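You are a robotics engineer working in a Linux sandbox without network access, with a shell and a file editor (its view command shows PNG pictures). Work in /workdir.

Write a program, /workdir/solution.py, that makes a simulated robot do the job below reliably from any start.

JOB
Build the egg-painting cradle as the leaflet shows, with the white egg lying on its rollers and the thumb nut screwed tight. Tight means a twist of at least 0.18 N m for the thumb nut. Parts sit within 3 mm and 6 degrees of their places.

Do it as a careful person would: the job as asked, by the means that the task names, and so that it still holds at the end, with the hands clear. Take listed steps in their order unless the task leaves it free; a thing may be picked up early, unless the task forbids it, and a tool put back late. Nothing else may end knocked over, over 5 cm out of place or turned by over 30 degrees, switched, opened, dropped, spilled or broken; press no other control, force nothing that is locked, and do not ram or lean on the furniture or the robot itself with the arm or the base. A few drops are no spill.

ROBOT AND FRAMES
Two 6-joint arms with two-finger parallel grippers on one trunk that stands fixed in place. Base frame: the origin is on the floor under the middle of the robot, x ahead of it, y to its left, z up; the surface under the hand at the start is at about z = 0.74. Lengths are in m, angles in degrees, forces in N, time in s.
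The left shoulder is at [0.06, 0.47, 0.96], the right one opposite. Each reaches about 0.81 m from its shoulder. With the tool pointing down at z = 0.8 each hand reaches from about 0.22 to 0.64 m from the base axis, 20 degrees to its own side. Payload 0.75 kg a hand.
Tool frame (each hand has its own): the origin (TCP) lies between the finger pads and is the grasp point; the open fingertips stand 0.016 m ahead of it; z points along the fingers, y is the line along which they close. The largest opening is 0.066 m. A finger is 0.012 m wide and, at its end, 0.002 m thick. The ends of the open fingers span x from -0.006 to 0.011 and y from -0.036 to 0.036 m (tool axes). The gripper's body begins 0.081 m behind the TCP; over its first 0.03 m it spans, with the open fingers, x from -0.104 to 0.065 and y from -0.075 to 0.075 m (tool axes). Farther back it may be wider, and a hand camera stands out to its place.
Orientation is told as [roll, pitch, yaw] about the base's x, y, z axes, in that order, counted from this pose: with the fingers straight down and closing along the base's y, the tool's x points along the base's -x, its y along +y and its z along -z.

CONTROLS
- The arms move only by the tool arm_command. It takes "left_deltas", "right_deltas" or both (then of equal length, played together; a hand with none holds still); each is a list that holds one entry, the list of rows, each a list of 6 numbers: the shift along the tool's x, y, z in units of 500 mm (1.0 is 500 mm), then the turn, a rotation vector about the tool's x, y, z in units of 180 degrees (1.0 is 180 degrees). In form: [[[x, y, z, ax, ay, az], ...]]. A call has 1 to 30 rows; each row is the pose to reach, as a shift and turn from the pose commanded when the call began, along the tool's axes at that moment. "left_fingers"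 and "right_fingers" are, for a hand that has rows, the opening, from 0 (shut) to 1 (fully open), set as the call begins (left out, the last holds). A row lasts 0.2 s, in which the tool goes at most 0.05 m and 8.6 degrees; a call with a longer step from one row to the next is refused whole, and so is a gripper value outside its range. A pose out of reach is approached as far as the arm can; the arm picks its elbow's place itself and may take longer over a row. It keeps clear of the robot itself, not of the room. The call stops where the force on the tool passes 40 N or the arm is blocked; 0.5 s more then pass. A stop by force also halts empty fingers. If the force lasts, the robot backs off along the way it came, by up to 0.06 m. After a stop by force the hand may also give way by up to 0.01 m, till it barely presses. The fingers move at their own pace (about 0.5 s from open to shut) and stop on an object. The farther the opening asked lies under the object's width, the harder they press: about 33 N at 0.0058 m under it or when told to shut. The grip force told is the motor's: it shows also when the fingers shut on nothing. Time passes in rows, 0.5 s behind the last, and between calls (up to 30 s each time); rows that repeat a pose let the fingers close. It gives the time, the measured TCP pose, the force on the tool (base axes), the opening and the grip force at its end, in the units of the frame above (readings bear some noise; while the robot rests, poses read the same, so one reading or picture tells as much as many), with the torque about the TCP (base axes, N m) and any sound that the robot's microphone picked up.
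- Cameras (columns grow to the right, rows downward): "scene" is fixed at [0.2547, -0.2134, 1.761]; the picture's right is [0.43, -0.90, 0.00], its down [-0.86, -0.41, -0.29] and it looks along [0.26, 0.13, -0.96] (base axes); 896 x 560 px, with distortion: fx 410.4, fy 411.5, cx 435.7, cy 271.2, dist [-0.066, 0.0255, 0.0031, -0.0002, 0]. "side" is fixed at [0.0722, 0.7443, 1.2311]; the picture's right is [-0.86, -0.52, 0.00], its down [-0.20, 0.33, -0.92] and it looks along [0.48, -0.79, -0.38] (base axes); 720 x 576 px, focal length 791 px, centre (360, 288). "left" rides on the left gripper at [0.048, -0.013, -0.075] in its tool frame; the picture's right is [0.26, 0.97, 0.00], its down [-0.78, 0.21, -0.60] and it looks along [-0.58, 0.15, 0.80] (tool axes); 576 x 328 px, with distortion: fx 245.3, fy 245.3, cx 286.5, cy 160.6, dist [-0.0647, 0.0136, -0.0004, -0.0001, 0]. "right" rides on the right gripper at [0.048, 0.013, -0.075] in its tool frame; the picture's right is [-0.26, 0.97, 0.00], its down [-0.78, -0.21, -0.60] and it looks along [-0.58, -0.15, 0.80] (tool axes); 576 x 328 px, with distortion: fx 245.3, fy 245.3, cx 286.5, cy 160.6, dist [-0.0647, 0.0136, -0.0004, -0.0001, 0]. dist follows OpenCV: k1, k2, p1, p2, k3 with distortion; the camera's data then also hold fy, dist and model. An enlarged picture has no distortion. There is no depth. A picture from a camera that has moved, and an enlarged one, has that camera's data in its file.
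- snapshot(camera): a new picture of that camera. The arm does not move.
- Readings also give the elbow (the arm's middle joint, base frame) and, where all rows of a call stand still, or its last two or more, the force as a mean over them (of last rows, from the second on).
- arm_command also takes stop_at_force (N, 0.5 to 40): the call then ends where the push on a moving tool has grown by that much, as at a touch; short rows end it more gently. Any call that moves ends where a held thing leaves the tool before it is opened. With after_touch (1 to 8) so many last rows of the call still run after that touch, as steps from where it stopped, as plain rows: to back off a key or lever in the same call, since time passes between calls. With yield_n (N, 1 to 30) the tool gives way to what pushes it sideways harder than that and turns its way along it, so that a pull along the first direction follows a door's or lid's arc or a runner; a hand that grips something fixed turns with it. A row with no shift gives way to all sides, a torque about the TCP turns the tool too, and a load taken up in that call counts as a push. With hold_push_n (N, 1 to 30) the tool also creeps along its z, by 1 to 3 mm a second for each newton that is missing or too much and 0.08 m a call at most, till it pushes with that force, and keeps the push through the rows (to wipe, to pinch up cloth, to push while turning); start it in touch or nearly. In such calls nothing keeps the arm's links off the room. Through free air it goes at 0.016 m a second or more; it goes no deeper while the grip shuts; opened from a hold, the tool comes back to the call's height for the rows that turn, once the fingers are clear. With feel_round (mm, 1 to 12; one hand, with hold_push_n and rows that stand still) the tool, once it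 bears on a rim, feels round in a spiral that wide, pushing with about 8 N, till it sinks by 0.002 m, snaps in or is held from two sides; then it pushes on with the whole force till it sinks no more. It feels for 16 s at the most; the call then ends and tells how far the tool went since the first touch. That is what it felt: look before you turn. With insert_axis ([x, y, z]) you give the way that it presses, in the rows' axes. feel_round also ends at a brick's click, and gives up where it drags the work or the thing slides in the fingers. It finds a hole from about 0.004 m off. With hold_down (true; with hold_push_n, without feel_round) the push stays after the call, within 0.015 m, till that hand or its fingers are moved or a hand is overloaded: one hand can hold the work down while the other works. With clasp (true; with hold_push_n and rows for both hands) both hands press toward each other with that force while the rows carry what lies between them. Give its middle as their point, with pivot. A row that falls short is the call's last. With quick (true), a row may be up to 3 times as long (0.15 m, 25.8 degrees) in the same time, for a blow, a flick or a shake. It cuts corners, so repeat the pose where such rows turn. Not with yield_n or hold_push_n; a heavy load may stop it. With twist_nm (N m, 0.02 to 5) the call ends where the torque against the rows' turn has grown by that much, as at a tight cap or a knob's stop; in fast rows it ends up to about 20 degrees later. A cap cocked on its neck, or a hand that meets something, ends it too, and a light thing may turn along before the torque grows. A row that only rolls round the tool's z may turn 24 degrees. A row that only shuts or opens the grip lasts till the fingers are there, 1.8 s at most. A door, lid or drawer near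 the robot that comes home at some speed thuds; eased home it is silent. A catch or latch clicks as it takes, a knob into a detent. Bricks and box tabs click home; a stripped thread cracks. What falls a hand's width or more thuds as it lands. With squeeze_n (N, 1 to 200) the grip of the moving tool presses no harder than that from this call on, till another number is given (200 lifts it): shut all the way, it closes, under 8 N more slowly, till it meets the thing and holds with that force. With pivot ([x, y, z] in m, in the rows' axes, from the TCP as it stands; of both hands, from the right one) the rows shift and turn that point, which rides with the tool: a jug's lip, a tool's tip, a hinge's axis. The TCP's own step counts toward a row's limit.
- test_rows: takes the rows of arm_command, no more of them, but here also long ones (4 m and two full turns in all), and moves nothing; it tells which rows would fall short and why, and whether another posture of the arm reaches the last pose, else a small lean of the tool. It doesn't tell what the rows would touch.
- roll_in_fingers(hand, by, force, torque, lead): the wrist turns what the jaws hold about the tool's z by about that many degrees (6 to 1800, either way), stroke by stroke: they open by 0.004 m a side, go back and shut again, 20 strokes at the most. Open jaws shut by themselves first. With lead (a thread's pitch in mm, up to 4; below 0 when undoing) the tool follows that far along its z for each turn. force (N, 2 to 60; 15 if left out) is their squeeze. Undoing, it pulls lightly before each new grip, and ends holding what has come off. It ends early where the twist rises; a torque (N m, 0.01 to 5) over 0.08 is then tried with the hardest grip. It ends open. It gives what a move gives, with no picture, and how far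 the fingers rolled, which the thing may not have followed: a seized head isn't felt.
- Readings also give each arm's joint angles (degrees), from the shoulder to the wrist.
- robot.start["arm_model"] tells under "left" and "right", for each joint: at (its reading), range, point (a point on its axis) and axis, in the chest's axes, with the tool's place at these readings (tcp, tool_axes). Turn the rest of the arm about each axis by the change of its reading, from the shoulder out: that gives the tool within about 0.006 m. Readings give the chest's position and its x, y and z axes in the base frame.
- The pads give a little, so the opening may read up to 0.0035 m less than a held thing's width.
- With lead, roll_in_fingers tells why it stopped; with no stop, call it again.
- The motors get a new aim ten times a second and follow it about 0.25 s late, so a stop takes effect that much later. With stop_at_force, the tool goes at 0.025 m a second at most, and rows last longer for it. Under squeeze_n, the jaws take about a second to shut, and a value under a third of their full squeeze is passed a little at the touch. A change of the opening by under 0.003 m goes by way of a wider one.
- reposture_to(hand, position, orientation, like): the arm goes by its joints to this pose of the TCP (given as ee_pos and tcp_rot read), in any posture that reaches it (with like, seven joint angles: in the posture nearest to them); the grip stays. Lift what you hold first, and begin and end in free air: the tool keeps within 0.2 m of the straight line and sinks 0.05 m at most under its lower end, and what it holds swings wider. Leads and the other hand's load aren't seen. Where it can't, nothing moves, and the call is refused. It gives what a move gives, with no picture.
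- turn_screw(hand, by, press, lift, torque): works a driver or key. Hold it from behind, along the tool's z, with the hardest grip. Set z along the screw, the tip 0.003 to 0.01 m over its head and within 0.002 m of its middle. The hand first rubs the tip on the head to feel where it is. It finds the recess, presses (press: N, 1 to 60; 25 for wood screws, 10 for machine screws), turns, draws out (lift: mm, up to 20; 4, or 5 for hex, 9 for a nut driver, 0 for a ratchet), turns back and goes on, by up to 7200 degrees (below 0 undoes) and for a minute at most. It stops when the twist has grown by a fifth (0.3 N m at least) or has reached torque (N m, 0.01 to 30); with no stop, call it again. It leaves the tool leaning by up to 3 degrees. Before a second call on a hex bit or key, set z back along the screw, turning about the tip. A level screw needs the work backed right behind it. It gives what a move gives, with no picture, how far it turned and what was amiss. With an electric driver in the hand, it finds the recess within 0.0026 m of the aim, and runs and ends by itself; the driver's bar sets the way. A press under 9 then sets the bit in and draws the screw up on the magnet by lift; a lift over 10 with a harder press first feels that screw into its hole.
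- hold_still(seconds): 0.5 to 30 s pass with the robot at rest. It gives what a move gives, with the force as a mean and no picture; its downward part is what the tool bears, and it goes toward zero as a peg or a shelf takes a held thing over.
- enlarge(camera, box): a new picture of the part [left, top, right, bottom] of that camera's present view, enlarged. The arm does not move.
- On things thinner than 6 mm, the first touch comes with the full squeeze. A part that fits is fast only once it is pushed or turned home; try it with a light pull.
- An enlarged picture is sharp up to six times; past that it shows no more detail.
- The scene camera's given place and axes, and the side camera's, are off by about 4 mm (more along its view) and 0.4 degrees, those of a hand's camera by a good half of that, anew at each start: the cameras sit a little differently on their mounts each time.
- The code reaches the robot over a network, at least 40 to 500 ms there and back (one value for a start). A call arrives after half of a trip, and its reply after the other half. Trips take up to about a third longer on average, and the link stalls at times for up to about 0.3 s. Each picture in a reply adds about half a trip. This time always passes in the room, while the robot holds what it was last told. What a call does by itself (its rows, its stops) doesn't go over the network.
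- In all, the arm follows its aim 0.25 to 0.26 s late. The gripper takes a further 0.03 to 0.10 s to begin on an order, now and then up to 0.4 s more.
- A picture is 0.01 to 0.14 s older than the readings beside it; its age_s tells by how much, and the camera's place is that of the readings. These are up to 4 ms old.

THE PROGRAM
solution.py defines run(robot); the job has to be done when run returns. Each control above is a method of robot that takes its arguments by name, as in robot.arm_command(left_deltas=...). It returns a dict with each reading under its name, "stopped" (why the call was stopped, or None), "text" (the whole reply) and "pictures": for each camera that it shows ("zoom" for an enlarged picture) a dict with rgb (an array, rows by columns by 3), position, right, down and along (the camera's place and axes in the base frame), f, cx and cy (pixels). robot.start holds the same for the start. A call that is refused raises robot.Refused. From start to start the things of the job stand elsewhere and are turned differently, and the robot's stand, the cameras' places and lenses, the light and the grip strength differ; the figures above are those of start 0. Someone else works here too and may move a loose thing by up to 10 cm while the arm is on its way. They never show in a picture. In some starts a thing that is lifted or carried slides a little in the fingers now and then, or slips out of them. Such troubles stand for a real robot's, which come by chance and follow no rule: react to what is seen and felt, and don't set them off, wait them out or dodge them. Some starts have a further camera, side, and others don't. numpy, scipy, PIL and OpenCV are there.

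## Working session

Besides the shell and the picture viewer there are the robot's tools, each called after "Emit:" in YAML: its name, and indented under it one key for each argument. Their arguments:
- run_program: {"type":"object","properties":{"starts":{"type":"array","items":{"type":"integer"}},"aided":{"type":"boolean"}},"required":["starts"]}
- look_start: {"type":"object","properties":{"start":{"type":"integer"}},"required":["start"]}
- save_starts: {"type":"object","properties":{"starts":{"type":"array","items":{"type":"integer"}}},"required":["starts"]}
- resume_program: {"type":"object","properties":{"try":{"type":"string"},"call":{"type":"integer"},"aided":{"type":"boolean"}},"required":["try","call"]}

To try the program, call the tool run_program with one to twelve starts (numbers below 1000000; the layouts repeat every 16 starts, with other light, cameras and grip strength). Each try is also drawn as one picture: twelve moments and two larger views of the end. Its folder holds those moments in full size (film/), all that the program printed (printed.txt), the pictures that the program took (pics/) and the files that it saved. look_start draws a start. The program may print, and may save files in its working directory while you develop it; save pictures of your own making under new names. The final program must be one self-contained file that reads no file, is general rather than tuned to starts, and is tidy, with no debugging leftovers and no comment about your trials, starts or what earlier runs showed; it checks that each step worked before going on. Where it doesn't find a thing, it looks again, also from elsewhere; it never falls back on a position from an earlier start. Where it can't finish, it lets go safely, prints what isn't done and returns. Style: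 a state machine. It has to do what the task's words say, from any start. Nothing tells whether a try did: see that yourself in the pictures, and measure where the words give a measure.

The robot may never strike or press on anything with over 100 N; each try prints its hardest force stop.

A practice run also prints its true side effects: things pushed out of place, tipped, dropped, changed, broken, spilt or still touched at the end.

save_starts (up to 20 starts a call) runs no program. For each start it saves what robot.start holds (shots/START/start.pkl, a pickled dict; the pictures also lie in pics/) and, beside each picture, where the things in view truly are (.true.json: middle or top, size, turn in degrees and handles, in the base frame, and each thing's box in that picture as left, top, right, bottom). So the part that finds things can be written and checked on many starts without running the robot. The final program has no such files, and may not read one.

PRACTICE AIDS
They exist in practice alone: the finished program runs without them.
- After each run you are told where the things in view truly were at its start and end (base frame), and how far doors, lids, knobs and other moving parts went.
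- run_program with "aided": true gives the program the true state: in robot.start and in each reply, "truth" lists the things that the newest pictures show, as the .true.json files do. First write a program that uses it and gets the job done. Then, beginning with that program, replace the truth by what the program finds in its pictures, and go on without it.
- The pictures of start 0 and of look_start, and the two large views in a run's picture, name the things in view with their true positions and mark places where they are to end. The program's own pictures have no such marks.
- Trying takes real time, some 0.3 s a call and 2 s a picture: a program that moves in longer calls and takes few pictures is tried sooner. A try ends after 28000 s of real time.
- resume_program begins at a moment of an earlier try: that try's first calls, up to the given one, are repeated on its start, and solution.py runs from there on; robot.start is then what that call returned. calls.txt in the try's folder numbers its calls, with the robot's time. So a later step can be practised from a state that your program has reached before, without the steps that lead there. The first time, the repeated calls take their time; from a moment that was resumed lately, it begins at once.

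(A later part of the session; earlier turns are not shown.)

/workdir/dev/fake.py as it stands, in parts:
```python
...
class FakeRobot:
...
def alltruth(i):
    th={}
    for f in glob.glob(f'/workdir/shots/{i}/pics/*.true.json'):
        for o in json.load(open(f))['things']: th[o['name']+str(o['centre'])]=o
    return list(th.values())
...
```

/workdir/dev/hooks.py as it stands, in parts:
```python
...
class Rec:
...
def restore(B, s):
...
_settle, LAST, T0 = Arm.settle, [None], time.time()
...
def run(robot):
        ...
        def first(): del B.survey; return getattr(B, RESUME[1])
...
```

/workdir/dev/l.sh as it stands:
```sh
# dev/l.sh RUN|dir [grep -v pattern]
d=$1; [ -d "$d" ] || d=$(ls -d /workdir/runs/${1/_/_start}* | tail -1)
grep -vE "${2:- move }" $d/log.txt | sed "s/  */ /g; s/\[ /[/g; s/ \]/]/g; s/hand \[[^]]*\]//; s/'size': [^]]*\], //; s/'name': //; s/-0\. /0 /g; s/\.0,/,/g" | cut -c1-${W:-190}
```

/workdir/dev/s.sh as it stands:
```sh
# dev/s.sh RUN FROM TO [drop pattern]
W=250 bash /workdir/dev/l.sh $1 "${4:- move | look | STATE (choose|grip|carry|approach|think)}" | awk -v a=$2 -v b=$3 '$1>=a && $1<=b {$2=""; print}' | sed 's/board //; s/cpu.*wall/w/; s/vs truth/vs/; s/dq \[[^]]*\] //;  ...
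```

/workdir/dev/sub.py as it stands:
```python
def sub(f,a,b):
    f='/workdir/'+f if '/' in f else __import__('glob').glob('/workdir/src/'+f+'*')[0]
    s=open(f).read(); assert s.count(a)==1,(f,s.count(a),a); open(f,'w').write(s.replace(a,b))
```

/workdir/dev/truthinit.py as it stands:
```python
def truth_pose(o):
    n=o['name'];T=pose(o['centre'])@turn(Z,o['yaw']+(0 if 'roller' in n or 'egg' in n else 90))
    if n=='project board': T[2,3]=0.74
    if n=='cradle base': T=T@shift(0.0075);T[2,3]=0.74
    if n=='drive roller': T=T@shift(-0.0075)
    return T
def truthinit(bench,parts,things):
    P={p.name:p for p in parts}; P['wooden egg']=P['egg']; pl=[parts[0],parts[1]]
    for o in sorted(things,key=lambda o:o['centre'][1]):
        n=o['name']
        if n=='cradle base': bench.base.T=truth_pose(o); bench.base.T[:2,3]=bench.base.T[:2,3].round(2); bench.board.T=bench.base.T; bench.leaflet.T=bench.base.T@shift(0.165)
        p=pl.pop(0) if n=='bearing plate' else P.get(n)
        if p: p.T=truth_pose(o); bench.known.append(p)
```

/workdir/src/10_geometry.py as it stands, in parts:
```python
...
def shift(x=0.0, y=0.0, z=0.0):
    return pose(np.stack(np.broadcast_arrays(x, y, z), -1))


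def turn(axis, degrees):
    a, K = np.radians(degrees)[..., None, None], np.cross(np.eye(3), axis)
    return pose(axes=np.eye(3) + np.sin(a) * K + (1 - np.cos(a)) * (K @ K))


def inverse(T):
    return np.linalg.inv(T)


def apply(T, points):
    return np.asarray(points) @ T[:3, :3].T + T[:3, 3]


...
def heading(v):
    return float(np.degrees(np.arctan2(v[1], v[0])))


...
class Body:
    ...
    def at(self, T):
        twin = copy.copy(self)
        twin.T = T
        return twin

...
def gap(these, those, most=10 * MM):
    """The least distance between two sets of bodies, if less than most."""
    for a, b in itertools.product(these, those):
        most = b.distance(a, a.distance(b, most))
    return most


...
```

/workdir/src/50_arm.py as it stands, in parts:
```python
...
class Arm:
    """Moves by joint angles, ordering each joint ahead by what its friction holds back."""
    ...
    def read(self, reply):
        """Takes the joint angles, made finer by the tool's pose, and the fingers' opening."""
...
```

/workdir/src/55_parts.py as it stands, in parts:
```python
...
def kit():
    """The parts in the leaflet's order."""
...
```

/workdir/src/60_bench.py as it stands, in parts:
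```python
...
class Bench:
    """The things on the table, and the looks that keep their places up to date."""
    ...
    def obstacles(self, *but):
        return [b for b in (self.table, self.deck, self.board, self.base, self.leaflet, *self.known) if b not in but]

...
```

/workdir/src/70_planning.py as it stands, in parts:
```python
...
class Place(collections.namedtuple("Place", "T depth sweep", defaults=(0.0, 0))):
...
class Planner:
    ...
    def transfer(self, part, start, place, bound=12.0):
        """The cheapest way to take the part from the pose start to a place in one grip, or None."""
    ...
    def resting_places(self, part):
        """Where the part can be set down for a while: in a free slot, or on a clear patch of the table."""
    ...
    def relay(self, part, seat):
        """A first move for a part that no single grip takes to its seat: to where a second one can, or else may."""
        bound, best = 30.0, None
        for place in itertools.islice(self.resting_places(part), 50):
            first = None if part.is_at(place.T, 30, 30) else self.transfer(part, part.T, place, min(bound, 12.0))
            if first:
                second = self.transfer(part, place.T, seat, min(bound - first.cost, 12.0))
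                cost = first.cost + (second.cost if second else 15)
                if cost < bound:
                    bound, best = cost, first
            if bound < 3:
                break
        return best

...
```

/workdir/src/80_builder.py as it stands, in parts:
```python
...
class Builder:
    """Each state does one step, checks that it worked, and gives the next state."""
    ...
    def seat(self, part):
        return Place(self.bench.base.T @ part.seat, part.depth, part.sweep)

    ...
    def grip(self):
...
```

```bash
cd /workdir
cat dev/hooks.py | head -120; cat dev/replay.py; cat dev/fake.py
```

```text
# ---- development hooks
import pickle, time, os
np.set_printoptions(precision=2, suppress=True, linewidth=200)
class Rec:
    def __init__(s, robot):
        s.r, s.start, s.Refused, s.n, s.log, s.t = robot, robot.start, robot.Refused, 0, [], 0
        s.truth = {}
    def __getattr__(s, name):
        if name.startswith('__'): raise AttributeError(name)
        def call(**kw):
            r = getattr(s.r, name)(**kw); s.n += 1; s.t = r.get('t', s.t)
            s.log.append((s.n, name, kw, {k: v for k, v in r.items() if k != 'pictures'}))
            if r.get('truth'): s.truth = r['truth']
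            if r.get('stopped'): LOG('STOPPED', r['stopped'])
            for k in r:
                if 'sound' in k or 'heard' in k: LOG('SOUND', k, r[k])
            return r
        return call
    def __reduce__(s): return (getrec, ())
def getrec(): return REC
REC = None
_logf = open('log.txt', 'w')
def LOG(*a):
    print(REC.n, '%.0f' % REC.t, *a, file=_logf, flush=True)
def dd(A, B):
    d = difference(A, B); return np.r_[d[:3] * 1e3, np.degrees(d[3:])]
LOOKS = []
def savefit(fit, tag=''):
    LOOKS.append((REC.n, tag, [(v.number, v.T) for v in fit.views], [(b.name, b.T) for b in fit.bodies], [(b.name, b.T) for b in fit.others]))
_vinit = View.__init__
def vinit(self, picture, T): _vinit(self, picture, T); self.number = picture.setdefault('number', REC.n)
View.__init__ = vinit
_look = Bench.look
def look(self, arm, part=None, *a, **kw):
    B, P, T = self.base.T, part and part.T, arm.T
    fit = _look(self, arm, part, *a, **kw)
    LOG('look', arm.side, 'hand', dd(arm.T, T), 'board %.2f base %.2f' % (fit.share(self.board), fit.share(self.base)), dd(self.base.T, B)[[0, 1, 5]],
        *([part.name, '%.2f' % fit.share(part), dd(part.T, P)] if part else []))
    savefit(fit, arm.side)
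    return fit
Bench.look = look
MOVES = []
_follow = Arm.follow
def follow(self, path, *a, **kw):
    q0 = self.q
    _follow(self, path, *a, **kw)
    MOVES.append((REC.n, self.side, q0, np.array(path), self.q, self.ordered, self.reply.get(self.side + '_ft_force'), self.reply.get(self.side + '_torque')))
    LOG('move', self.side, 'dq', self.q - path[-1], 'err', dd(forward(self.q), forward(path[-1]))[:3], 'F', self.reply[self.side + '_ft_force'], 'w %.1f' % (self.width * 1e3))
Arm.follow = follow
def dump():
    pickle.dump((REC.log, LOOKS, MOVES), open('log.pkl', 'wb'))
def truth_of(name, near):
    c = [o for o in REC.truth if name in o['name']]
    return min(c, key=lambda o: np.linalg.norm(np.array(o['centre']) - near)) if c else None
def state_of(B):
    bench, parts = B.bench, B.parts
    return dict(watcher=bench.watcher and bench.watcher.side, scene=bench.scene, board=bench.board.T, base=bench.base.T, leaflet=bench.leaflet.T, parts=[(p.T, p.variants, B.setbacks[p]) for p in parts],
                known=[parts.index(p) for p in bench.known], seated=[parts.index(p) for p in bench.seated],
                arms=[dict(ordered=a.ordered, opening=a.opening, model=dict(vars(a.model)), q=a.q, width=a.width, held=a.held and parts.index(a.held)) for a in bench.arms],
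                plain={k: v for k, v in vars(B).items() if isinstance(v, (int, float, np.ndarray, np.number))}, part=parts.index(B.part), arm=B.arms.index(B.arm),
                origin=B.origin and tuple(B.origin), place=B.place and tuple(B.place), plan=B.plan and (B.arms.index(B.plan.arm), tuple(B.plan.grip), B.plan.pick, tuple(B.plan.place)))
def restore(B, s):
    bench, parts = B.bench, B.parts
    bench.scene, bench.board.T, bench.base.T, bench.leaflet.T = s['scene'], s['board'], s['base'], s['leaflet']
    bench.watcher = {a.side: a for a in bench.arms}.get(s['watcher'])
    for p, t in zip(parts, s['parts']): p.T, p.variants, B.setbacks[p] = t
    bench.known[:] = [parts[i] for i in s['known']]; bench.seated[:] = [parts[i] for i in s['seated']]
    for a, d in zip(bench.arms, s['arms']):
        d = dict(d); vars(a.model).update(d.pop('model')); vars(a).update(d); a.held = None if a.held is None else parts[a.held]
    vars(B).update(s['plain']); B.part, B.arm = parts[s['part']], B.arms[s['arm']]
    B.origin, B.place = (s[k] and Place(*s[k]) for k in ('origin', 'place')); p = s['plan']
    B.plan = p and Plan(0, B.arms[p[0]], Grip(*p[1]), p[2], Place(*p[3]))
def _wrap(name):
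    f = getattr(Builder, name)
    def state(B):
        if name in ('choose', 'steady', 'tighten', 'recover', 'enter', 'approach', 'inspect', 'survey', 'carry'):
            pickle.dump(state_of(B), open('%s%d.pkl' % (name, REC.n + REC.first), 'wb'))
        LOG('STATE', name, B.part.name, 'cpu %.0f wall %.0f' % (time.process_time(), time.time() - T0))
        try: nxt = f(B)
        except (Trouble, REC.Refused) as t: LOG('TROUBLE', t); raise
        if name == 'think': LOG('plan', '%.2f' % B.plan.cost, B.plan.arm.side, B.plan.arm.model.joints(B.plan.pick).round(), 'w %.0f' % (B.plan.grip.width * 1e3), B.plan.grip.T[:3, 2], (B.plan.place.T[:3, 3] * 1e3).round())
        if name == 'survey': LOG('found', (B.bench.base.position * 1e3).round(1), *[(p.name, (p.position * 1e3).round().tolist()) for p in B.bench.known if p not in B.bench.seated])
        if name == 'steady': LOG('screwing', B.arm.side, B.hold[:3, 2], B.arm.q.round(), B.other.reply[B.other.side + '_ft_force'])
        if name == 'inspect': LOG('final', *['%s %.1f' % (p.off(B.seat(p).T)[0] * 1e3, p.off(B.seat(p).T)[1]) for p in B.parts])
        return nxt
    setattr(Builder, name, state)
for _n in 'survey calibrate choose look_around locate think approach grip carry enter lower release steady tighten inspect recover let_go leave'.split(): _wrap(_n)
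_see = Builder.see
def see(B, *a, **kw):
    fit = _see(B, *a, **kw); o = truth_of(B.part.name.split()[-1], B.part.position); e = B.part.off(B.seat(B.part).T)
    LOG('off', e[0] * 1e3, '%.1f' % e[1], 'w %.1f' % (B.arm.width * 1e3), *(['vs truth', (B.part.position - truth_pose(o)[:3, 3]) * 1e3, round(heading(B.part.T[:3, 0]) - o['yaw'])] if o else []))
    return fit
Builder.see = see
_stroke = Builder.stroke
def stroke(B, *a):
    t = _stroke(B, *a); o = truth_of('nut', B.part.position)
    LOG('stroke', B.turned, np.array(t), 'drift', (B.part.T - B.origin.T)[:3, 3] * 1e3, '%.1f' % heading(B.bench.base.T[:3, 0]), *([o['centre'], o['yaw']] if o else []))
    return t
Builder.stroke = stroke
_fingers = Arm.set_fingers
def set_fingers(a, w):
    _fingers(a, w)
    if not w: LOG('shut', '%.1f' % (a.width * 1e3), a.reply[a.side + '_grip_force'], 'err', LAST[0][:3])
Arm.set_fingers = set_fingers
_settle, LAST, T0 = Arm.settle, [None], time.time()
def settle(a, T, *r):
    out = _settle(a, T, *r); LAST[0] = dd(a.T, T); return out
Arm.settle = settle
RESUME = None
def run(robot):
    global REC
    REC = robot = Rec(robot); REC.first = 0; now = robot.start
    if RESUME: robot.start = pickle.load(open('/workdir/runs/%s/start.pkl' % RESUME[0], 'rb')); REC.first = RESUME[2]
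    pickle.dump(robot.start, open('start.pkl', 'wb'))
    B = Builder(robot)
    if RESUME:
        restore(B, pickle.load(open('/workdir/runs/%s/%s%d.pkl' % RESUME, 'rb')))
        for a in B.arms: a.reply = now
        def first(): del B.survey; return getattr(B, RESUME[1])
        B.survey = first
"""python3 dev/replay.py 019_33 STATE CALL LAST [stmt]: runs the program from a saved state on the recorded replies"""
exec(open('/workdir/dev/fake.py').read())
import os
RUN=sys.argv[1].replace('_','_start',1); d='/workdir/runs/'+RUN; RP='/tmp/rp'+os.environ.get('RP',''); os.makedirs(RP,exist_ok=True); os.chdir(RP)
log=pickle.load(open(d+'/log.pkl','rb'))[0]
PIC=dict(zip([l[0] for l in log if l[1]=='enlarge'][::-1],sorted(glob.glob(d+'/pics/*zoom.png'),key=lambda f:int(f.split('/')[-1].split('_')[0]))[::-1]))
exec(open('/workdir/dev/hooks.py').read())
class End(BaseException): pass
class Replay:
    class Refused(Exception): pass
    def __init__(s): s.start=pickle.load(open(d+'/start.pkl','rb')); s.n=int(sys.argv[3]); s.start={**s.start,**([l[3] for l in log[:s.n] if l[1]=='arm_command'] or [{}])[-1]}
    def next(s,ok):
        while s.n<int(sys.argv[4]):
            s.n+=1
            if ok(log[s.n-1]): REC.n=s.n-1; return dict(log[s.n-1][3])
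        raise End
    def arm_command(s,**kw):
        key='left_deltas' if 'left_deltas' in kw else 'right_deltas'
        if s.n<len(log) and key not in log[s.n][2] and s.n<int(sys.argv[4]): REC.n-=1; return dict([l[3] for l in log[:s.n] if l[1]=='arm_command'][-1])
        r=s.next(lambda l:key in l[2])
        while len(kw[key][0])<30 and len(log[s.n-1][2][key][0])==30 and key in log[s.n][2]: r=s.next(lambda l:True)
        return r
    def hold_still(s,seconds):
        if any(l[1]=='hold_still' for l in log): return s.next(lambda l:l[1]=='hold_still')
        REC.n-=1; return dict([l[3] for l in log[:s.n] if l[1]=='arm_command'][-1])
    def enlarge(s,camera,box):
        r=s.next(lambda l:l[2].get('camera')==camera); r['pictures']={'zoom':loadpic(PIC[s.n])}; return r
_order=Arm.order
def order(a,p):
    try: _order(a,p)
    except Trouble: pass
Arm.order=order
_lk=Bench.look; IMS=[]
def lk(*a,**k):
    fit=_lk(*a,**k); IMS[:]=[draw(v,fit.bodies,fit.others,400/v.size[1])[:400,:700] for v in fit.views]; return fit
Bench.look=lk
RESUME=(RUN,sys.argv[2],int(sys.argv[3]))
if len(sys.argv)>5: exec(sys.argv[5])
try: run(Replay())
except End: pass
os.system('bash /workdir/dev/l.sh '+RP+' | head -40')
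IMS=[np.pad(i,((0,400-i.shape[0]),(0,700-i.shape[1]),(0,0))) for i in IMS]; IMS+=[0*IMS[0]]*(len(IMS)%2)
cv2.imwrite('/tmp/m.png',np.vstack([np.hstack(IMS[i:i+2]) for i in range(0,len(IMS),2)]))
exec(open('/workdir/dev/lib.py').read())
class FakeRobot:
    def __init__(s,i): s.start=pickle.load(open(f'/workdir/shots/{i}/start.pkl','rb'))
def alltruth(i):
    th={}
    for f in glob.glob(f'/workdir/shots/{i}/pics/*.true.json'):
        for o in json.load(open(f))['things']: th[o['name']+str(o['centre'])]=o
    return list(th.values())
exec(open('/workdir/dev/truthinit.py').read())
```

```bash
cd /workdir && for s in 135 143 147 150; do echo "== $s"; grep -n "DROPPED" runs/032_start$s/log.txt | tail -4 | cut -c1-160; done; ls runs/032_start135 | head -30
```

```text
== 135
445:535 1003 DROPPED pen guide 0.35 [507.55 -73.61 843.51]
446:537 1004 DROPPED at ([0.513, -0.076, 0.751], -91.0)
447:539 1006 DROPPED at ([0.513, -0.076, 0.751], -91.0)
448:541 1010 DROPPED at ([0.513, -0.076, 0.751], -91.0)
== 143
457:555 1026 DROPPED pen guide 0.35 [ 509.7  -118.87  845.49]
458:557 1027 DROPPED at ([0.511, -0.128, 0.751], -90.0)
459:559 1029 DROPPED at ([0.511, -0.128, 0.751], -90.0)
460:561 1032 DROPPED at ([0.511, -0.128, 0.751], -90.0)
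== 147
451:539 1065 DROPPED pen guide 0.28 [466.22 -66.72 843.98]
452:541 1066 DROPPED at ([0.469, -0.087, 0.751], 91.0)
453:543 1068 DROPPED at ([0.469, -0.087, 0.751], 91.0)
454:545 1072 DROPPED at ([0.469, -0.087, 0.751], 91.0)
== 150
533:633 1304 DROPPED pen guide 0.63 [ 477.42 -141.39  893.18]
534:635 1305 DROPPED at ([0.487, -0.19, 0.751], -91.0)
535:637 1307 DROPPED at ([0.487, -0.19, 0.751], -91.0)
536:639 1312 DROPPED at ([0.487, -0.19, 0.751], -91.0)
approach152.pkl
approach201.pkl
approach240.pkl
approach307.pkl
approach346.pkl
approach406.pkl
approach443.pkl
approach449.pkl
approach519.pkl
approach54.pkl
approach94.pkl
calls.txt
carry106.pkl
carry161.pkl
carry210.pkl
carry250.pkl
carry317.pkl
carry354.pkl
carry415.pkl
carry460.pkl
carry529.pkl
carry64.pkl
choose142.pkl
choose182.pkl
choose191.pkl
choose230.pkl
choose297.pkl
choose337.pkl
choose396.pkl
choose435.pkl
```

```bash
cd /workdir && cat > dev/laststate.py <<'E'
"""helper: B=load('032_135','survey') -> builder at the last saved state of that name"""
exec(open('/workdir/dev/fake.py').read())
import os,re,time
os.makedirs('/tmp/rp',exist_ok=True); os.chdir('/tmp/rp')
_src=open('/workdir/dev/hooks.py').read()
exec(_src[_src.index('def restore'):_src.index('def _wrap')])
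np.set_printoptions(precision=1,suppress=True,linewidth=200)
def load(run,state,k=-1):
    d='/workdir/runs/'+run.replace('_','_start',1)
    fs=sorted(glob.glob(d+'/'+state+'[0-9]*.pkl'),key=lambda f:int(re.findall(r'(\d+)\.pkl',f)[0]))
    class R: start=pickle.load(open(d+'/start.pkl','rb'))
    B=Builder(R); restore(B,pickle.load(open(fs[k] if k<0 else f'{d}/{state}{k}.pkl','rb'))); return B
def rel(B,p):
    T=inverse(B.bench.base.T)@p.T; return T[:3,3]*1e3, Rotation.from_matrix(T[:3,:3]).as_euler('xyz',degrees=True)
E
cat > /tmp/t.py <<'E'
exec(open('/workdir/dev/laststate.py').read())
for r in ('032_135','032_143','032_147','032_150'):
    B=load(r,'recover'); print(r,B.part.name,*rel(B,B.part),B.bench.base.position*1e3, *rel(B,B.bench.board))
B=load('032_135','choose',142); print(*rel(B,B.parts[5]))
E
OPENBLAS_NUM_THREADS=1 python3 /tmp/t.py; ls runs/032_start135/film runs/032_start135/*.png
```

```text
032_135 pen guide [ -28.  -105.5   11.3] [ 0.4  0.2 -1. ] [536.4  31.8 740. ] [-0.3 -0.   0. ] [ 0.   0.  -0.2]
032_143 pen guide [ -27.3 -108.6   11.2] [ 0.6  0.  -0.4] [537.  -11.8 740. ] [0.5 0.2 0. ] [0.  0.  0.1]
032_147 pen guide [ -19.3 -118.6    6. ] [-31.8   0.1   1. ] [487.6  24.1 740. ] [ 0.2 -0.1  0. ] [0.  0.  0.1]
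032_150 pen guide [  -2.7 -118.8   11.2] [-0.6 -0.2 -2.2] [481.2 -86.  740. ] [1.8 1.  0. ] [ 0.   0.  -0.7]
[ -56.  -159.8   10.7] [-2.6 -1.  -0.4]
runs/032_start135/film.png

runs/032_start135/film:
00_0s.png
01_66s.png
02_142s.png
03_192s.png
04_316s.png
05_450s.png
06_632s.png
07_751s.png
08_799s.png
09_949s.png
10_1010s.png
11_1233s.png
```

```bash
cd /workdir && python3 - <<'E'
import glob,cv2,numpy as np,json
ims=[]
for s in (135,147,150,132):
    fs=sorted(glob.glob(f'runs/032_start{s}/pics/*zoom.png'),key=lambda f:int(f.split('/')[-1].split('_')[0]))
    for f in fs[-3:]:
        i=cv2.imread(f); i=cv2.resize(i,None,fx=300/i.shape[0],fy=300/i.shape[0]); ims.append(np.pad(i[:300,:530],((0,300-min(300,i.shape[0])),(0,530-min(530,i.shape[1])),(0,0))))
cv2.imwrite('/tmp/m.png',np.vstack([np.hstack(ims[i:i+3]) for i in range(0,12,3)]))
E
```

```text
(no output)
```

View /tmp/m.png

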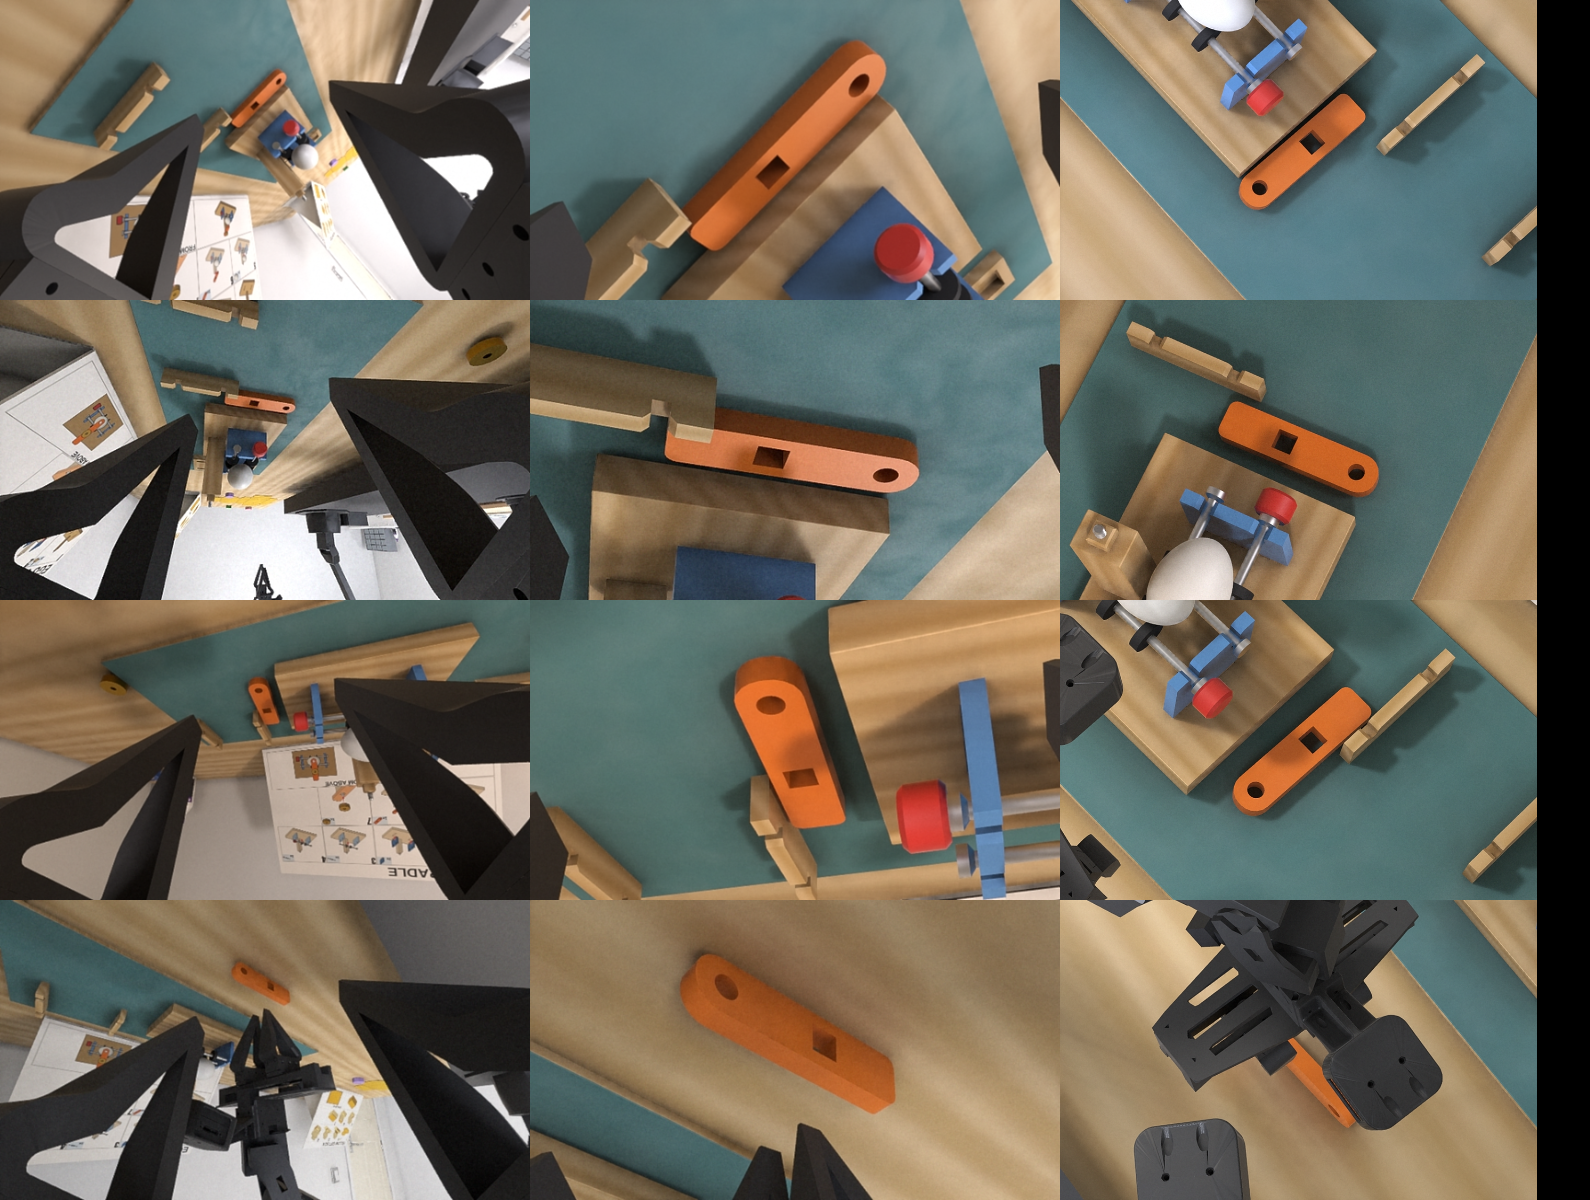

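```bash
cd /workdir && cat src/50_arm* && bash dev/s.sh 032_132 560 2000 " move | look | STATE (choose|grip|carry|approach|think|locate|lower|enter|release)| off | shut" | tail -50
```

```text
# ---------------------------------------------------------------- moving an arm

DOWN = turn(Y, 180)
FULL_OPENING, EMPTY = 66 * MM, 2.5 * MM
STIFFNESS = np.array([200, 300, 250, 15, 60, 10])


class Trouble(Exception):
    """A step went wrong."""


def friction(q):
    """How far each joint trails its order: the middle and the half width of the band in which it sticks."""
    lever = levers(q)
    upper, fore = np.sin(np.radians([q[1] + 11.2, q[1] + q[2]]))
    middle = [0, -0.6 - 1.13 * upper + 0.18 * fore - lever[2], 0.58 - 0.75 * fore - 0.6 * lever[2],
              -2.5 * lever[3], -1.9 * lever[4], 0]
    half = [0.15, 0.16 + abs(0.56 * upper + 0.51 * fore + 0.66 * lever[2]), max(0.2, 0.36 * fore + 1.35 * lever[2] - 0.28),
            0.2, 0.28, 0.27]
    return np.array(middle), np.array(half)


def within_reach(start, end):
    """The postures, as few as a row's length allows, that lead from start to end."""
    step = difference(forward(end), forward(start))
    rows = max(np.linalg.norm(step[:3]) / 0.047, np.degrees(np.linalg.norm(step[3:])) / 8)
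    return list(np.linspace(start, end, 2 + int(rows))[1:])


class Arm:
    """Moves by joint angles, ordering each joint ahead by what its friction holds back."""

    def __init__(self, robot, side):
        self.robot, self.side = robot, side
        self.sign = 1 if side == "right" else -1
        self.mirror = np.array([self.sign, 1, 1, self.sign, 1, self.sign])
        self.shoulder = shift(0.06, -0.47 * self.sign, 0.96)
        self.parked = self.mirror * [-5, -25, 118, 0, 80, 0]
        self.opening, self.held = FULL_OPENING, None
        self.read(robot.start)
        self.ordered = self.q + friction(self.q)[0]
        lens = inverse(self.shoulder @ forward(self.q)) @ camera_pose(robot.start["pictures"][side])
        self.model = Calibration(self.shoulder, lens)
        self.palm, self.finger = Body("palm", palm_shape(lens)), Body("finger", finger_shape())
        self.forearm = Body("forearm", [Solid(box((-28, 28), (-32, 32), (-330, 25)), "unsure")])

    def read(self, reply):
        """Takes the joint angles, made finer by the tool's pose, and the fingers' opening."""
        self.reply, self.width = reply, reply[f"{self.side}_width"]
        q = self.mirror * np.delete(reply[f"{self.side}_joint angles"], 2)
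        axes = Rotation.from_euler("xyz", reply[f"{self.side}_tcp_rot"], degrees=True).as_matrix()
        scale = inverse(spread(0.1, 0.04))
        miss = scale @ difference(pose(reply[f"{self.side}_ee_pos"], axes) @ DOWN, self.shoulder @ forward(q))
        J = scale @ jacobian(q).T * np.radians(0.04)
        q = q + 0.04 * np.linalg.solve(J.T @ J + np.eye(6), J.T @ miss)
        if self.held:
            self.held.T = self.model.tool(q) @ inverse(self.T) @ self.held.T
        self.q = q

    @property
    def T(self):
        return self.model.tool(self.q)

    def bodies(self, T, opening):
        fingers = [self.finger.at(T @ np.diag([1, s, 1, 1]) @ shift(y=opening / 2)) for s in (-1, 1)]
        return [self.palm.at(T)] + fingers

    def forearm_at(self, q):
        return self.forearm.at(self.model.shoulder @ chain(q + self.model.zeros)[3])

    def order(self, postures):
        """Sends the arm through these joint angles, a row for each."""
        for first in range(0, len(postures), 30):
            batch = np.array(postures[first:first + 30])
            rows = difference(inverse(forward(self.ordered)) @ forward(batch), np.eye(4)) / np.repeat([0.5, np.pi], 3)
            fingers = float(np.clip(self.opening / FULL_OPENING, 0, 1))
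            self.read(self.robot.arm_command(**{f"{self.side}_deltas": [rows.tolist()], f"{self.side}_fingers": fingers}))
            self.ordered = batch[-1]
            if self.reply["stopped"] or "out of reach" in self.reply["text"] or np.abs(self.q - self.ordered).max() > 12:
                self.ordered = self.q + friction(self.q)[0]
                raise Trouble(f"the {self.side} arm stopped: {self.reply['stopped'] or 'it fell short'}")

    def follow(self, path, pace=1.0, free=True):
        """Runs along a path of joint angles, and ends with the joints at ease.

        Rows count from the order before, so what a move in free air misses corrects the record of that order.
        """
        postures, start = [], self.q
        for end in path:
            step = np.abs(np.radians(end - start) @ jacobian(np.array([start, (start + end) / 2, end]))).max(0)
            size = max(np.linalg.norm(step[:3]) / (24 * MM), np.degrees(np.linalg.norm(step[3:])) / 5,
                       np.abs(end - start).max() / 8)
            for q in np.linspace(start, end, 2 + int(size / pace))[1:]:
                middle, half = friction(q)
                postures += within_reach(postures[-1] if postures else self.ordered,
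                                         q + middle + np.clip((end - start) / 0.04, -1, 1) * half)
            start = end
        self.order(postures + [postures[-1]] * 2 + [start + friction(start)[0]])
        if free:
            self.ordered = self.ordered + (0.5 if len(postures) > 8 else 0.2) * np.clip(self.q - start, -1.5, 1.5)

    def line(self, T, pace=0.4, free=True):
        """Moves the tool straight to T."""
        step = difference(T, self.T)
        count = 1 + int(max(np.linalg.norm(step[:3]) / (10 * MM), np.degrees(np.linalg.norm(step[3:])) / 3))
        self.follow(self.model.joints(nudged(self.T, np.linspace(0, step, count + 1)[1:])), pace, free)

    def settle(self, T, tries, mm):
        """Moves to T again and again till the tool comes to rest near enough."""
        for _ in range(tries):
            self.line(T)
            if np.linalg.norm((self.T - T)[:3, 3] * [1, 1, 0.6]) < mm * MM:
                return

    def ease(self):
        """Takes the load off whatever the tool touches."""
        self.follow([self.q], free=False)

    def press(self, T, newtons):
        """Presses down at T, by ordering the joints as far beyond as they give way under that force."""
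        q = self.model.joints(T)
        self.follow([q, q + np.degrees(newtons * levers(q) / STIFFNESS)], 0.2, free=False)

    def set_fingers(self, opening):
        self.opening = opening
        self.order([self.ordered])

    def grips(self, width):
        """Whether the shut fingers have something of this width between them."""
        return max(width - 4.5 * MM, EMPTY) < self.width < width + 2 * MM

    def twist(self):
        """The torque against a clockwise turn about the vertical, as felt by the last joint, which has the least friction."""
        along = forward(self.q)[:3, 2]
        return along @ self.reply[f"{self.side}_torque"] / along[2]
620 DROPPED at ([0.53, 0.031, 0.8], -90.0)
622 DROPPED at ([0.53, 0.031, 0.8], -90.0)
624 TROUBLE DROP
624 STATE recover egg w 1524
627 STATE survey egg w 1527
631 found [529. 22.1 740.] ('thumb nut', [414, -303, 747.0]) ('pen guide', [472, -140, 758.0]) ('egg', [514, 23, 828.0])
640 refit egg 0.95/0/830.5 0.71/179/830.4
650 refit pen guide 0.79/0/751.5 0.57/180/751.5 0.55/43/749.2 0.45/180/745.1
650 refit pen guide 0.79/0/751.5 0.57/180/751.5
650 plan 3.9 right [57. 44. 104. -98. 42. 139.] w 24 [0.8 0. -0.5] [22. 0. 131.]
667 DROPPED pen guide 0.4 [510.8 -61.1 844.7]
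669 DROPPED at ([0.521, -0.098, 0.7], -82.0)
671 DROPPED at ([0.521, -0.098, 0.7], -82.0)
673 DROPPED at ([0.521, -0.098, 0.7], -82.0)
675 TROUBLE DROP
675 STATE recover pen guide w 1713
678 STATE survey pen guide w 1717
682 found [529. 22. 740.] ('thumb nut', [414, -303, 743.0]) ('pen guide', [504, -111, 769.0])
691 refit pen guide 0.77/0/751.5 0.58/180/751.5
691 plan 3.9 right [53. 47. 97. -104. 35. 134.] w 24 [0.8 0. -0.5] [22. 0. 131.]
707 DROPPED pen guide 0.4 [527.8 -48.8 844.4]
709 DROPPED at ([0.536, -0.089, 0.7], -98.0)
711 DROPPED at ([0.536, -0.089, 0.7], -98.0)
713 DROPPED at ([0.536, -0.089, 0.7], -98.0)
715 TROUBLE DROP
715 STATE recover pen guide w 1869
718 STATE survey pen guide w 1872
722 found [529. 22. 740.] ('thumb nut', [414, -303, 743.0]) ('pen guide', [526, -99, 757.0])
731 refit pen guide 0.72/0/758.8 0.57/180/758.9
731 plan 2.9 right [31. 50. 74. 41. 40. 8.] w 10 [0. 1. -0.] [-209. -22. 12.]
770 refit pen guide 0.82/0/752.1 0.70/180/752.1
779 refit pen guide 0.79/0/751.7 0.79/0/751.7 0.79/0/751.7 0.79/0/751.7 0.78/0/751.7 0.75/0/751.8 0.19/16/743.9
779 refit pen guide 0.82/0/752.3 0.70/180/752.2
779 plan 2.1 left [-56. 47. 74. -17. 54. -89.] w 10 [-0.2 0.9 -0.] [-210. -21. 12.]
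826 refit pen guide 0.83/0/752.0 0.71/180/752.0
837 refit pen guide 0.80/0/753.7 0.80/0/753.7 0.80/0/753.7 0.49/20/749.2 0.36/22/748.0 0.30/20/740.8 0.29/20/740.8
837 refit pen guide 0.80/0/753.0 0.70/180/752.9
837 plan 2.0 left [-59. 43. 82. -10. 39. 40.] w 10 [-0.2 0.9 -0.] [-209. -22. 12.]
880 refit pen guide 0.79/0/752.1 0.68/180/752.1
890 refit pen guide 0.82/0/753.1 0.82/0/753.1 0.82/0/753.1 0.82/0/753.1 0.64/33/753.5 0.64/33/753.5 0.43/26/747.2
890 refit pen guide 0.86/0/753.5 0.63/180/753.5
890 plan 2.0 left [-62. 42. 84. 8. 37. -20.] w 10 [-0.2 0.9 -0.] [-209. -22. 12.]
935 refit pen guide 0.65/0/752.0 0.58/179/751.1
944 refit pen guide 0.70/0/752.5 0.70/0/752.5 0.70/0/752.5 0.50/20/748.1 0.50/20/748.1 0.25/19/740.5 0.24/32/745.3
944 refit pen guide 0.78/0/752.9 0.70/180/753.0
944 plan 2.0 left [-59. 43. 83. -11. 39. 41.] w 10 [-0.2 0.9 -0.] [-210. -22. 12.]
949 plan 2.1 left [-63. 47. 72. 4. 52. 27.] w 10 [-0.2 0.9 -0.] [-210. -22. 12.]
952 plan 2.0 left [-59. 42. 83. -6. 39. 37.] w 10 [-0.2 0.9 -0.] [-210. -23. 12.]
995 refit pen guide 0.72/0/749.8 0.63/180/749.8
995 STATE leave pen guide w 2425
```

```bash
cd /workdir && ls runs/032_start132/approach*.pkl | tr '\n' ' ' | sed 's/runs\/032_start132\///g'; cat > /tmp/t.py <<'E'
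exec(open('/workdir/dev/laststate.py').read())
B=load('032_132','approach',837); P=B.planner; p=B.part; print(*rel(B,p)); seat=B.seat(p)
for place in itertools.islice(P.resting_places(p),50):
    f=P.transfer(p,p.T,place); s=P.transfer(p,place.T,seat)
    print(*rel(B,p.at(place.T)), f and round(f.cost,1), s and (round(s.cost,1),s.grip.width,s.arm.side))
E
OPENBLAS_NUM_THREADS=1 python3 /tmp/t.py
```

```text
approach158.pkl approach222.pkl approach290.pkl approach327.pkl approach385.pkl approach431.pkl approach471.pkl approach54.pkl approach560.pkl approach599.pkl approach650.pkl approach691.pkl approach731.pkl approach779.pkl approach837.pkl approach890.pkl approach944.pkl approach949.pkl approach952.pkl [-209.  -21.   13.] [-89.8   0.2  89.8]
[-209.5  -21.7    5. ] [ 0.  0. -0.] None (np.float64(1.8), np.float64(0.024), 'left')
[-209.5  -21.7    5. ] [ 0.  0. 45.] None (np.float64(3.5), np.float64(0.024), 'left')
[-209.5  -21.7    5. ] [ 0.  0. 90.] None (np.float64(4.2), np.float64(0.024), 'right')
[-209.5  -21.7    5. ] [  0.   0. 135.] None (np.float64(4.7), np.float64(0.024), 'right')
[-209.5  -21.7    5. ] [  0.   0. 180.] None (np.float64(5.7), np.float64(0.024), 'left')
[-209.5  -21.7    5. ] [   0.    0. -135.] None (np.float64(1.8), np.float64(0.024), 'left')
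[-209.5  -21.7    5. ] [  0.   0. -90.] None (np.float64(2.0), np.float64(0.024), 'left')
[-209.5  -21.7    5. ] [  0.   0. -45.] None (np.float64(5.6), np.float64(0.024), 'left')
[-209.5  -21.7   12. ] [45.  0. -0.] 3.1 None
[-209.5  -21.7   12. ] [45.  0. 45.] 5.2 None
[-209.5  -21.7   12. ] [45.  0. 90.] None None
[-209.5  -21.7   12. ] [ 45.   0. 135.] 4.0 None
[-209.5  -21.7   12. ] [ 45.   0. 180.] 3.1 None
[-209.5  -21.7   12. ] [  45.    0. -135.] 3.7 None
[-209.5  -21.7   12. ] [ 45.   0. -90.] 8.5 None
[-209.5  -21.7   12. ] [ 45.  -0. -45.] 3.3 None
[-209.5  -21.7   12. ] [90.  0. -0.] 2.1 None
[-209.5  -21.7   12. ] [90.  0. 45.] 2.1 None
[-209.5  -21.7   12. ] [90. -0. 90.] 2.1 None
[-209.5  -21.7   12. ] [ 90.   0. 135.] 2.1 None
[-209.5  -21.7   12. ] [ 90.   0. 180.] 2.1 None
[-209.5  -21.7   12. ] [  90.    0. -135.] 2.3 None
[-209.5  -21.7   12. ] [ 90.   0. -90.] 2.3 None
[-209.5  -21.7   12. ] [ 90.  -0. -45.] 2.3 None
[-209.4  128.3    5. ] [ 0.  0. -0.] None (np.float64(1.8), np.float64(0.024), 'left')
[-209.4  128.3    5. ] [ 0.  0. 45.] None (np.float64(2.3), np.float64(0.024), 'left')
[-209.4  128.3    5. ] [ 0.  0. 90.] None (np.float64(1.9), np.float64(0.024), 'left')
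[-209.4  128.3    5. ] [  0.   0. 135.] None (np.float64(2.1), np.float64(0.024), 'left')
[-209.4  128.3    5. ] [  0.   0. 180.] None (np.float64(2.0), np.float64(0.024), 'left')
[-209.4  128.3    5. ] [   0.    0. -135.] None (np.float64(1.7), np.float64(0.024), 'left')
[-209.4  128.3    5. ] [  0.   0. -90.] None (np.float64(2.1), np.float64(0.024), 'left')
[-209.4  128.3    5. ] [  0.   0. -45.] None None
[-209.4  128.3   12. ] [45.  0. -0.] 3.1 None
[-209.4  128.3   12. ] [45.  0. 45.] 4.7 None
[-209.4  128.3   12. ] [45.  0. 90.] None None
[-209.4  128.3   12. ] [ 45.   0. 135.] 5.9 None
[-209.4  128.3   12. ] [ 45.   0. 180.] 3.1 None
[-209.4  128.3   12. ] [  45.    0. -135.] 3.9 None
[-209.4  128.3   12. ] [ 45.   0. -90.] 3.3 None
[-209.4  128.3   12. ] [ 45.  -0. -45.] 3.1 None
[-209.4  128.3   12. ] [90.  0. -0.] 2.1 None
[-209.4  128.3   12. ] [90.  0. 45.] 2.1 None
[-209.4  128.3   12. ] [90. -0. 90.] 2.2 None
[-209.4  128.3   12. ] [ 90.   0. 135.] 2.2 None
[-209.4  128.3   12. ] [ 90.   0. 180.] 2.2 None
[-209.4  128.3   12. ] [  90.    0. -135.] 2.1 None
[-209.4  128.3   12. ] [ 90.   0. -90.] 2.1 None
[-209.4  128.3   12. ] [ 90.  -0. -45.] 2.1 None
[-209.5 -171.7    5. ] [ 0.  0. -0.] None None
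[-209.5 -171.7    5. ] [ 0.  0. 45.] None None
```

```bash
cd /workdir && python3 - <<'E'
exec(open('/workdir/dev/sub.py').read())
sub('70',"cost = first.cost + (second.cost if second else 15)","cost = first.cost + (second.cost if second else 18 - 6 * place.T[2, 2])")
sub('70',"bound, best = 30.0, None","bound, best = 36.0, None")
sub('70','''"""A first move for a part that no single grip takes to its seat: to where a second one can, or else may."""''','''"""A first move for a part that no single grip takes to its seat: to where a second one can, or else it is most upright."""''')
E
cat > dev/drops.py <<'E'
"""python3 dev/drops.py PART N SEED : planner on random dropped poses along the carry corridor"""
exec(open('/workdir/dev/fake.py').read())
import time,os
np.set_printoptions(precision=0,suppress=True)
K,N=int(sys.argv[1]),int(sys.argv[2]); ok=0; T0=time.time(); worst=0
def scene(K,seed):
    rng=np.random.default_rng(seed)
    L=int(rng.integers(16)); r=FakeRobot(L); arms=[Arm(r,s) for s in('left','right')]; b=Bench(r,arms); parts=kit(); th=alltruth(L)
    if glob.glob(f'/workdir/runs/018_start{L+16}'): th=pickle.load(open(f'/workdir/runs/018_start{L+16}/start.pkl','rb'))['truth']
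    truthinit(b,parts,th); b.leaflet.T=shift(.01)@b.leaflet.T; P=Planner(b)
    for a in arms: a.q=a.parked
    for p in parts[:K]: p.T=b.base.T@p.seat; b.seated.append(p)
    p=parts[K]; k=rng.choice(len(p.rests),p={5:[.03,.6,.05,.27,.05],4:[.25,.25,.1,.4],3:[.75,0,.25],1:[1]}[len(p.rests)]); rest=p.rests[k]
    S=inverse(b.board.T)@p.T; yaw0=heading(S[:3,0])
    while True:
        u=rng.random(); x,y=(S[:2,3]*(1-u)+u*p.seat[:2,3])+rng.normal(0,.03,2)-[.04*np.sin(np.pi*u),0]; yaw=yaw0*(1-u)+u*heading(p.seat[:3,0])+rng.normal(0,rng.choice([5,60]))
        h=.026 if -.07<x<.055 and abs(y)<.09 else .006 if abs(x)<.125 and abs(y)<.285 else 0
        p.T=b.board.T@shift(x,y,h-apply(rest,p.cloud)[:,2].min())@turn(Z,yaw)@rest
        if gap([p],b.obstacles(p))>-.0005: return b,P,p,('L',L,'rest',k,np.array([x,y])*1e3,round(yaw))
if __name__=='__main__':
  for n in range(N):
    seed=int(sys.argv[3])*1000+n; b,P,p,tag=scene(K,seed)
    seat=Place(b.base.T@p.seat,p.depth,p.sweep); chain_=[]
    for _ in range(4):
        t=time.time(); plan=P.transfer(p,p.T,seat)
        if plan: ok+=1; chain_.append('S%.1f'%plan.cost); break
        plan=P.relay(p,seat) or hasattr(P,'dragging') and P.dragging(p); worst=max(worst,time.time()-t)
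        if not plan: break
        chain_.append('w%.0f/%.1f'%(plan.grip.width*1e3,plan.cost)); p.T=plan.place.T
        if K==5 and abs(p.T[2,2]-.707)<.02: p.T=shift(z=-.007)@p.T@turn(X,-45)
    if not chain_ or chain_[-1][0]!='S' or len(chain_)>int(os.environ.get('SHOW',3)): print(seed,*tag,*chain_,flush=True)
  print(p.name,ok,'of',N,'%.0f s, worst %.0f'%(time.time()-T0,worst))
E
export OPENBLAS_NUM_THREADS=1; (for k in 5 0 2; do python3 dev/drops.py $k 50 1; done > /tmp/a.txt 2>&1 &  for k in 1 3 4 6; do python3 dev/drops.py $k 50 1; done > /tmp/b.txt 2>&1; wait); cat /tmp/a.txt /tmp/b.txt
```

```text
Still running in the background as job /tmp/bash_jobs.1000/8346a542d133 (pid 10087).
```

```bash
cat /tmp/a.txt /tmp/b.txt
```

```text
1010 L 11 rest 0 [  2. -71.] 12
1016 L 10 rest 0 [-0. 26.] -4
1017 L 15 rest 2 [-34.   6.] -4
1019 L 5 rest 0 [ -33. -107.] 3
1030 L 5 rest 0 [  -8. -106.] 1
1033 L 9 rest 2 [-34. -68.] -4
1047 L 2 rest 0 [ -4. -76.] 1
pen guide 43 of 50 146 s, worst 17
1016 L 10 rest 1 [-5. 58.] -4 w40/1.9 w40/1.7 w40/1.7 w40/1.7
1019 L 5 rest 1 [49. 62.] 1
1042 L 12 rest 1 [ 4. 48.] 170
1048 L 11 rest 1 [ 15. -52.] 66
right plate 46 of 50 141 s, worst 10
plain roller 50 of 50 257 s, worst 82
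1009 L 11 rest 1 [-20.  61.] -7
1017 L 15 rest 3 [14. 75.] 49
1041 L 14 rest 1 [ 7. 78.] 51
1042 L 12 rest 1 [-34.  28.] 2
1048 L 11 rest 1 [-19.  54.] -8
left plate 45 of 50 167 s, worst 12
drive roller 50 of 50 64 s, worst 3
1039 L 8 rest 0 [-5. 84.] 33
egg 49 of 50 57 s, worst 26
1002 L 9 rest 1 [-32. -23.] 33
1010 L 11 rest 2 [-21.  -1.] 4
1014 L 9 rest 2 [-10.  11.] 5
1015 L 9 rest 3 [-24.  10.] 40
1018 L 14 rest 1 [  3. -17.] -58
1021 L 2 rest 0 [-30.  -9.] -5
1024 L 8 rest 1 [  63. -159.] -52
1028 L 9 rest 1 [-18. -32.] 165
1030 L 5 rest 0 [-44.  23.] 17
1032 L 6 rest 0 [47. 39.] 56
1033 L 9 rest 3 [ 10. -28.] 0
```

```bash
cd /workdir && kill -- -$(cat /tmp/bash_jobs.1000/8346a542d133/pid); bash dev/s.sh 032_147 545 2000 " move | look | STATE | off | shut" | tail -22; bash dev/s.sh 032_132 60 160 " move | look | STATE | off | shut"; cat dev/relocate.py
```

```text
545 DROPPED at ([0.469, -0.087, 0.7], 91.0)
547 TROUBLE DROP
554 found [487.6 24. 740.] ('thumb nut', [262, -238, 743.0]) ('pen guide', [466, -93, 752.0])
563 refit pen guide 0.70/0/746.0 0.62/180/746.0
563 TROUBLE no hand can get at it
567 found [487.6 24. 740.] ('thumb nut', [262, -238, 743.0]) ('pen guide', [466, -93, 751.0])
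575 refit pen guide 0.73/0/751.3 0.51/180/751.3
575 TROUBLE no hand can get at it
579 found [487.6 24. 740.] ('thumb nut', [262, -238, 743.0]) ('pen guide', [466, -93, 752.0])
587 refit pen guide 0.72/0/751.3 0.52/180/751.3
587 TROUBLE no hand can get at it
591 found [487.6 24. 740.] ('thumb nut', [262, -238, 743.0]) ('pen guide', [466, -93, 752.0])
599 refit pen guide 0.72/0/751.3 0.52/180/751.3
599 TROUBLE no hand can get at it
603 found [487.6 24. 740.] ('thumb nut', [262, -238, 743.0]) ('pen guide', [466, -93, 752.0])
611 refit pen guide 0.73/0/746.0 0.63/180/746.0
611 TROUBLE no hand can get at it
68 DROPPED right plate 0.2 [479.6 121.2 824.8]
70 DROPPED at ([0.378, 0.144, 0.7], -95.0)
72 DROPPED at ([0.378, 0.144, 0.7], -95.0)
74 DROPPED at ([0.378, 0.144, 0.7], -95.0)
76 TROUBLE DROP
83 TROUBLE the and the base aren't clearly seen
88 TROUBLE the and the base aren't clearly seen
93 found [529.3 20.9 740.] ('thumb nut', [414, -303, 747.0]) ('pen guide', [473, -140, 758.0]) ('egg', [408, 328, 763.0]) ('drive roller', [517, -262,
124 TROUBLE it isn't where it was
129 TROUBLE the and the base aren't clearly seen
134 TROUBLE the and the base aren't clearly seen
139 TROUBLE the and the base aren't clearly seen
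144 TROUBLE the and the base aren't clearly seen
149 found [529.4 20.9 740.] ('thumb nut', [411, -301, 753.0]) ('pen guide', [473, -140, 758.0]) ('egg', [409, 327, 764.0]) ('drive roller', [517, -262
158 refit right plate 0.46/0/757.2 0.46/0/757.2 0.44/3/757.1 0.43/31/758.7 0.40/10/756.5 0.40/10/756.5 0.37/47/754.8
158 refit right plate 0.87/0/770.0 0.47/180/757.0
158 plan 2.1 left [-39. 52. 68. -16. 82. -27.] w 8 [-0.5 0. 0.8] [-210. -21. 32.]
"""replays every survey+locate that followed a drop"""
import subprocess,glob,re,sys
stmt='''
_rc=Bench.recheck
def rc(s,views):
    o=[]
    for p in s.seated:
        q=p.at(p.T); f=Fit(views,[Unknown(q.T,spread(.3,.3),[q])],[q],s.surroundings(p)); o.append('%.2f/%d'%(f.share(),f.expected[q]))
    for p in kit()[len(s.seated):][:1]:
        q=p.at(s.base.T@p.seat); f=Fit(views,[Unknown(q.T,spread(.3,.3),[q])],[q],s.surroundings(p)); o.append('next %.2f/%d'%(f.share(),f.expected[q]))
    print('@',*o[-2:]); _rc(s,views)
Bench.recheck=rc
'''
for run in sys.argv[1:]:
    d='/workdir/runs/'+run.replace('_','_start'); L=[l.split() for l in open(d+'/log.txt') if ' STATE ' in l or 'TROUBLE' in l]
    for k,l in enumerate(L):
        if l[3]=='DROP' or 'left' in l and 'held' in l:
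            a=[x for x in L[k:k+3] if x[3]=='survey']; b=[x for x in L[k+4:] if x[3] in('think','recover','choose')]
            if not a or not b: continue
            o=subprocess.run(['python3','/workdir/dev/replay.py',run,'survey',a[0][0],b[0][0],stmt],capture_output=True,text=True)
            r=[x for x in o.stdout.splitlines() if ' refit ' in x][-1:]+[x for x in o.stdout.splitlines() if ' off ' in x or 'TROUBLE' in x or '@' in x]
            print(run,a[0][0],re.sub(r'(\d\.\d)\d(?=[ \]])',r'\1',' | '.join(re.sub(r'^\d+ \d+ |refit | w \S+','',x) for x in r))[:200] or o.stderr[-300:],flush=True)
```

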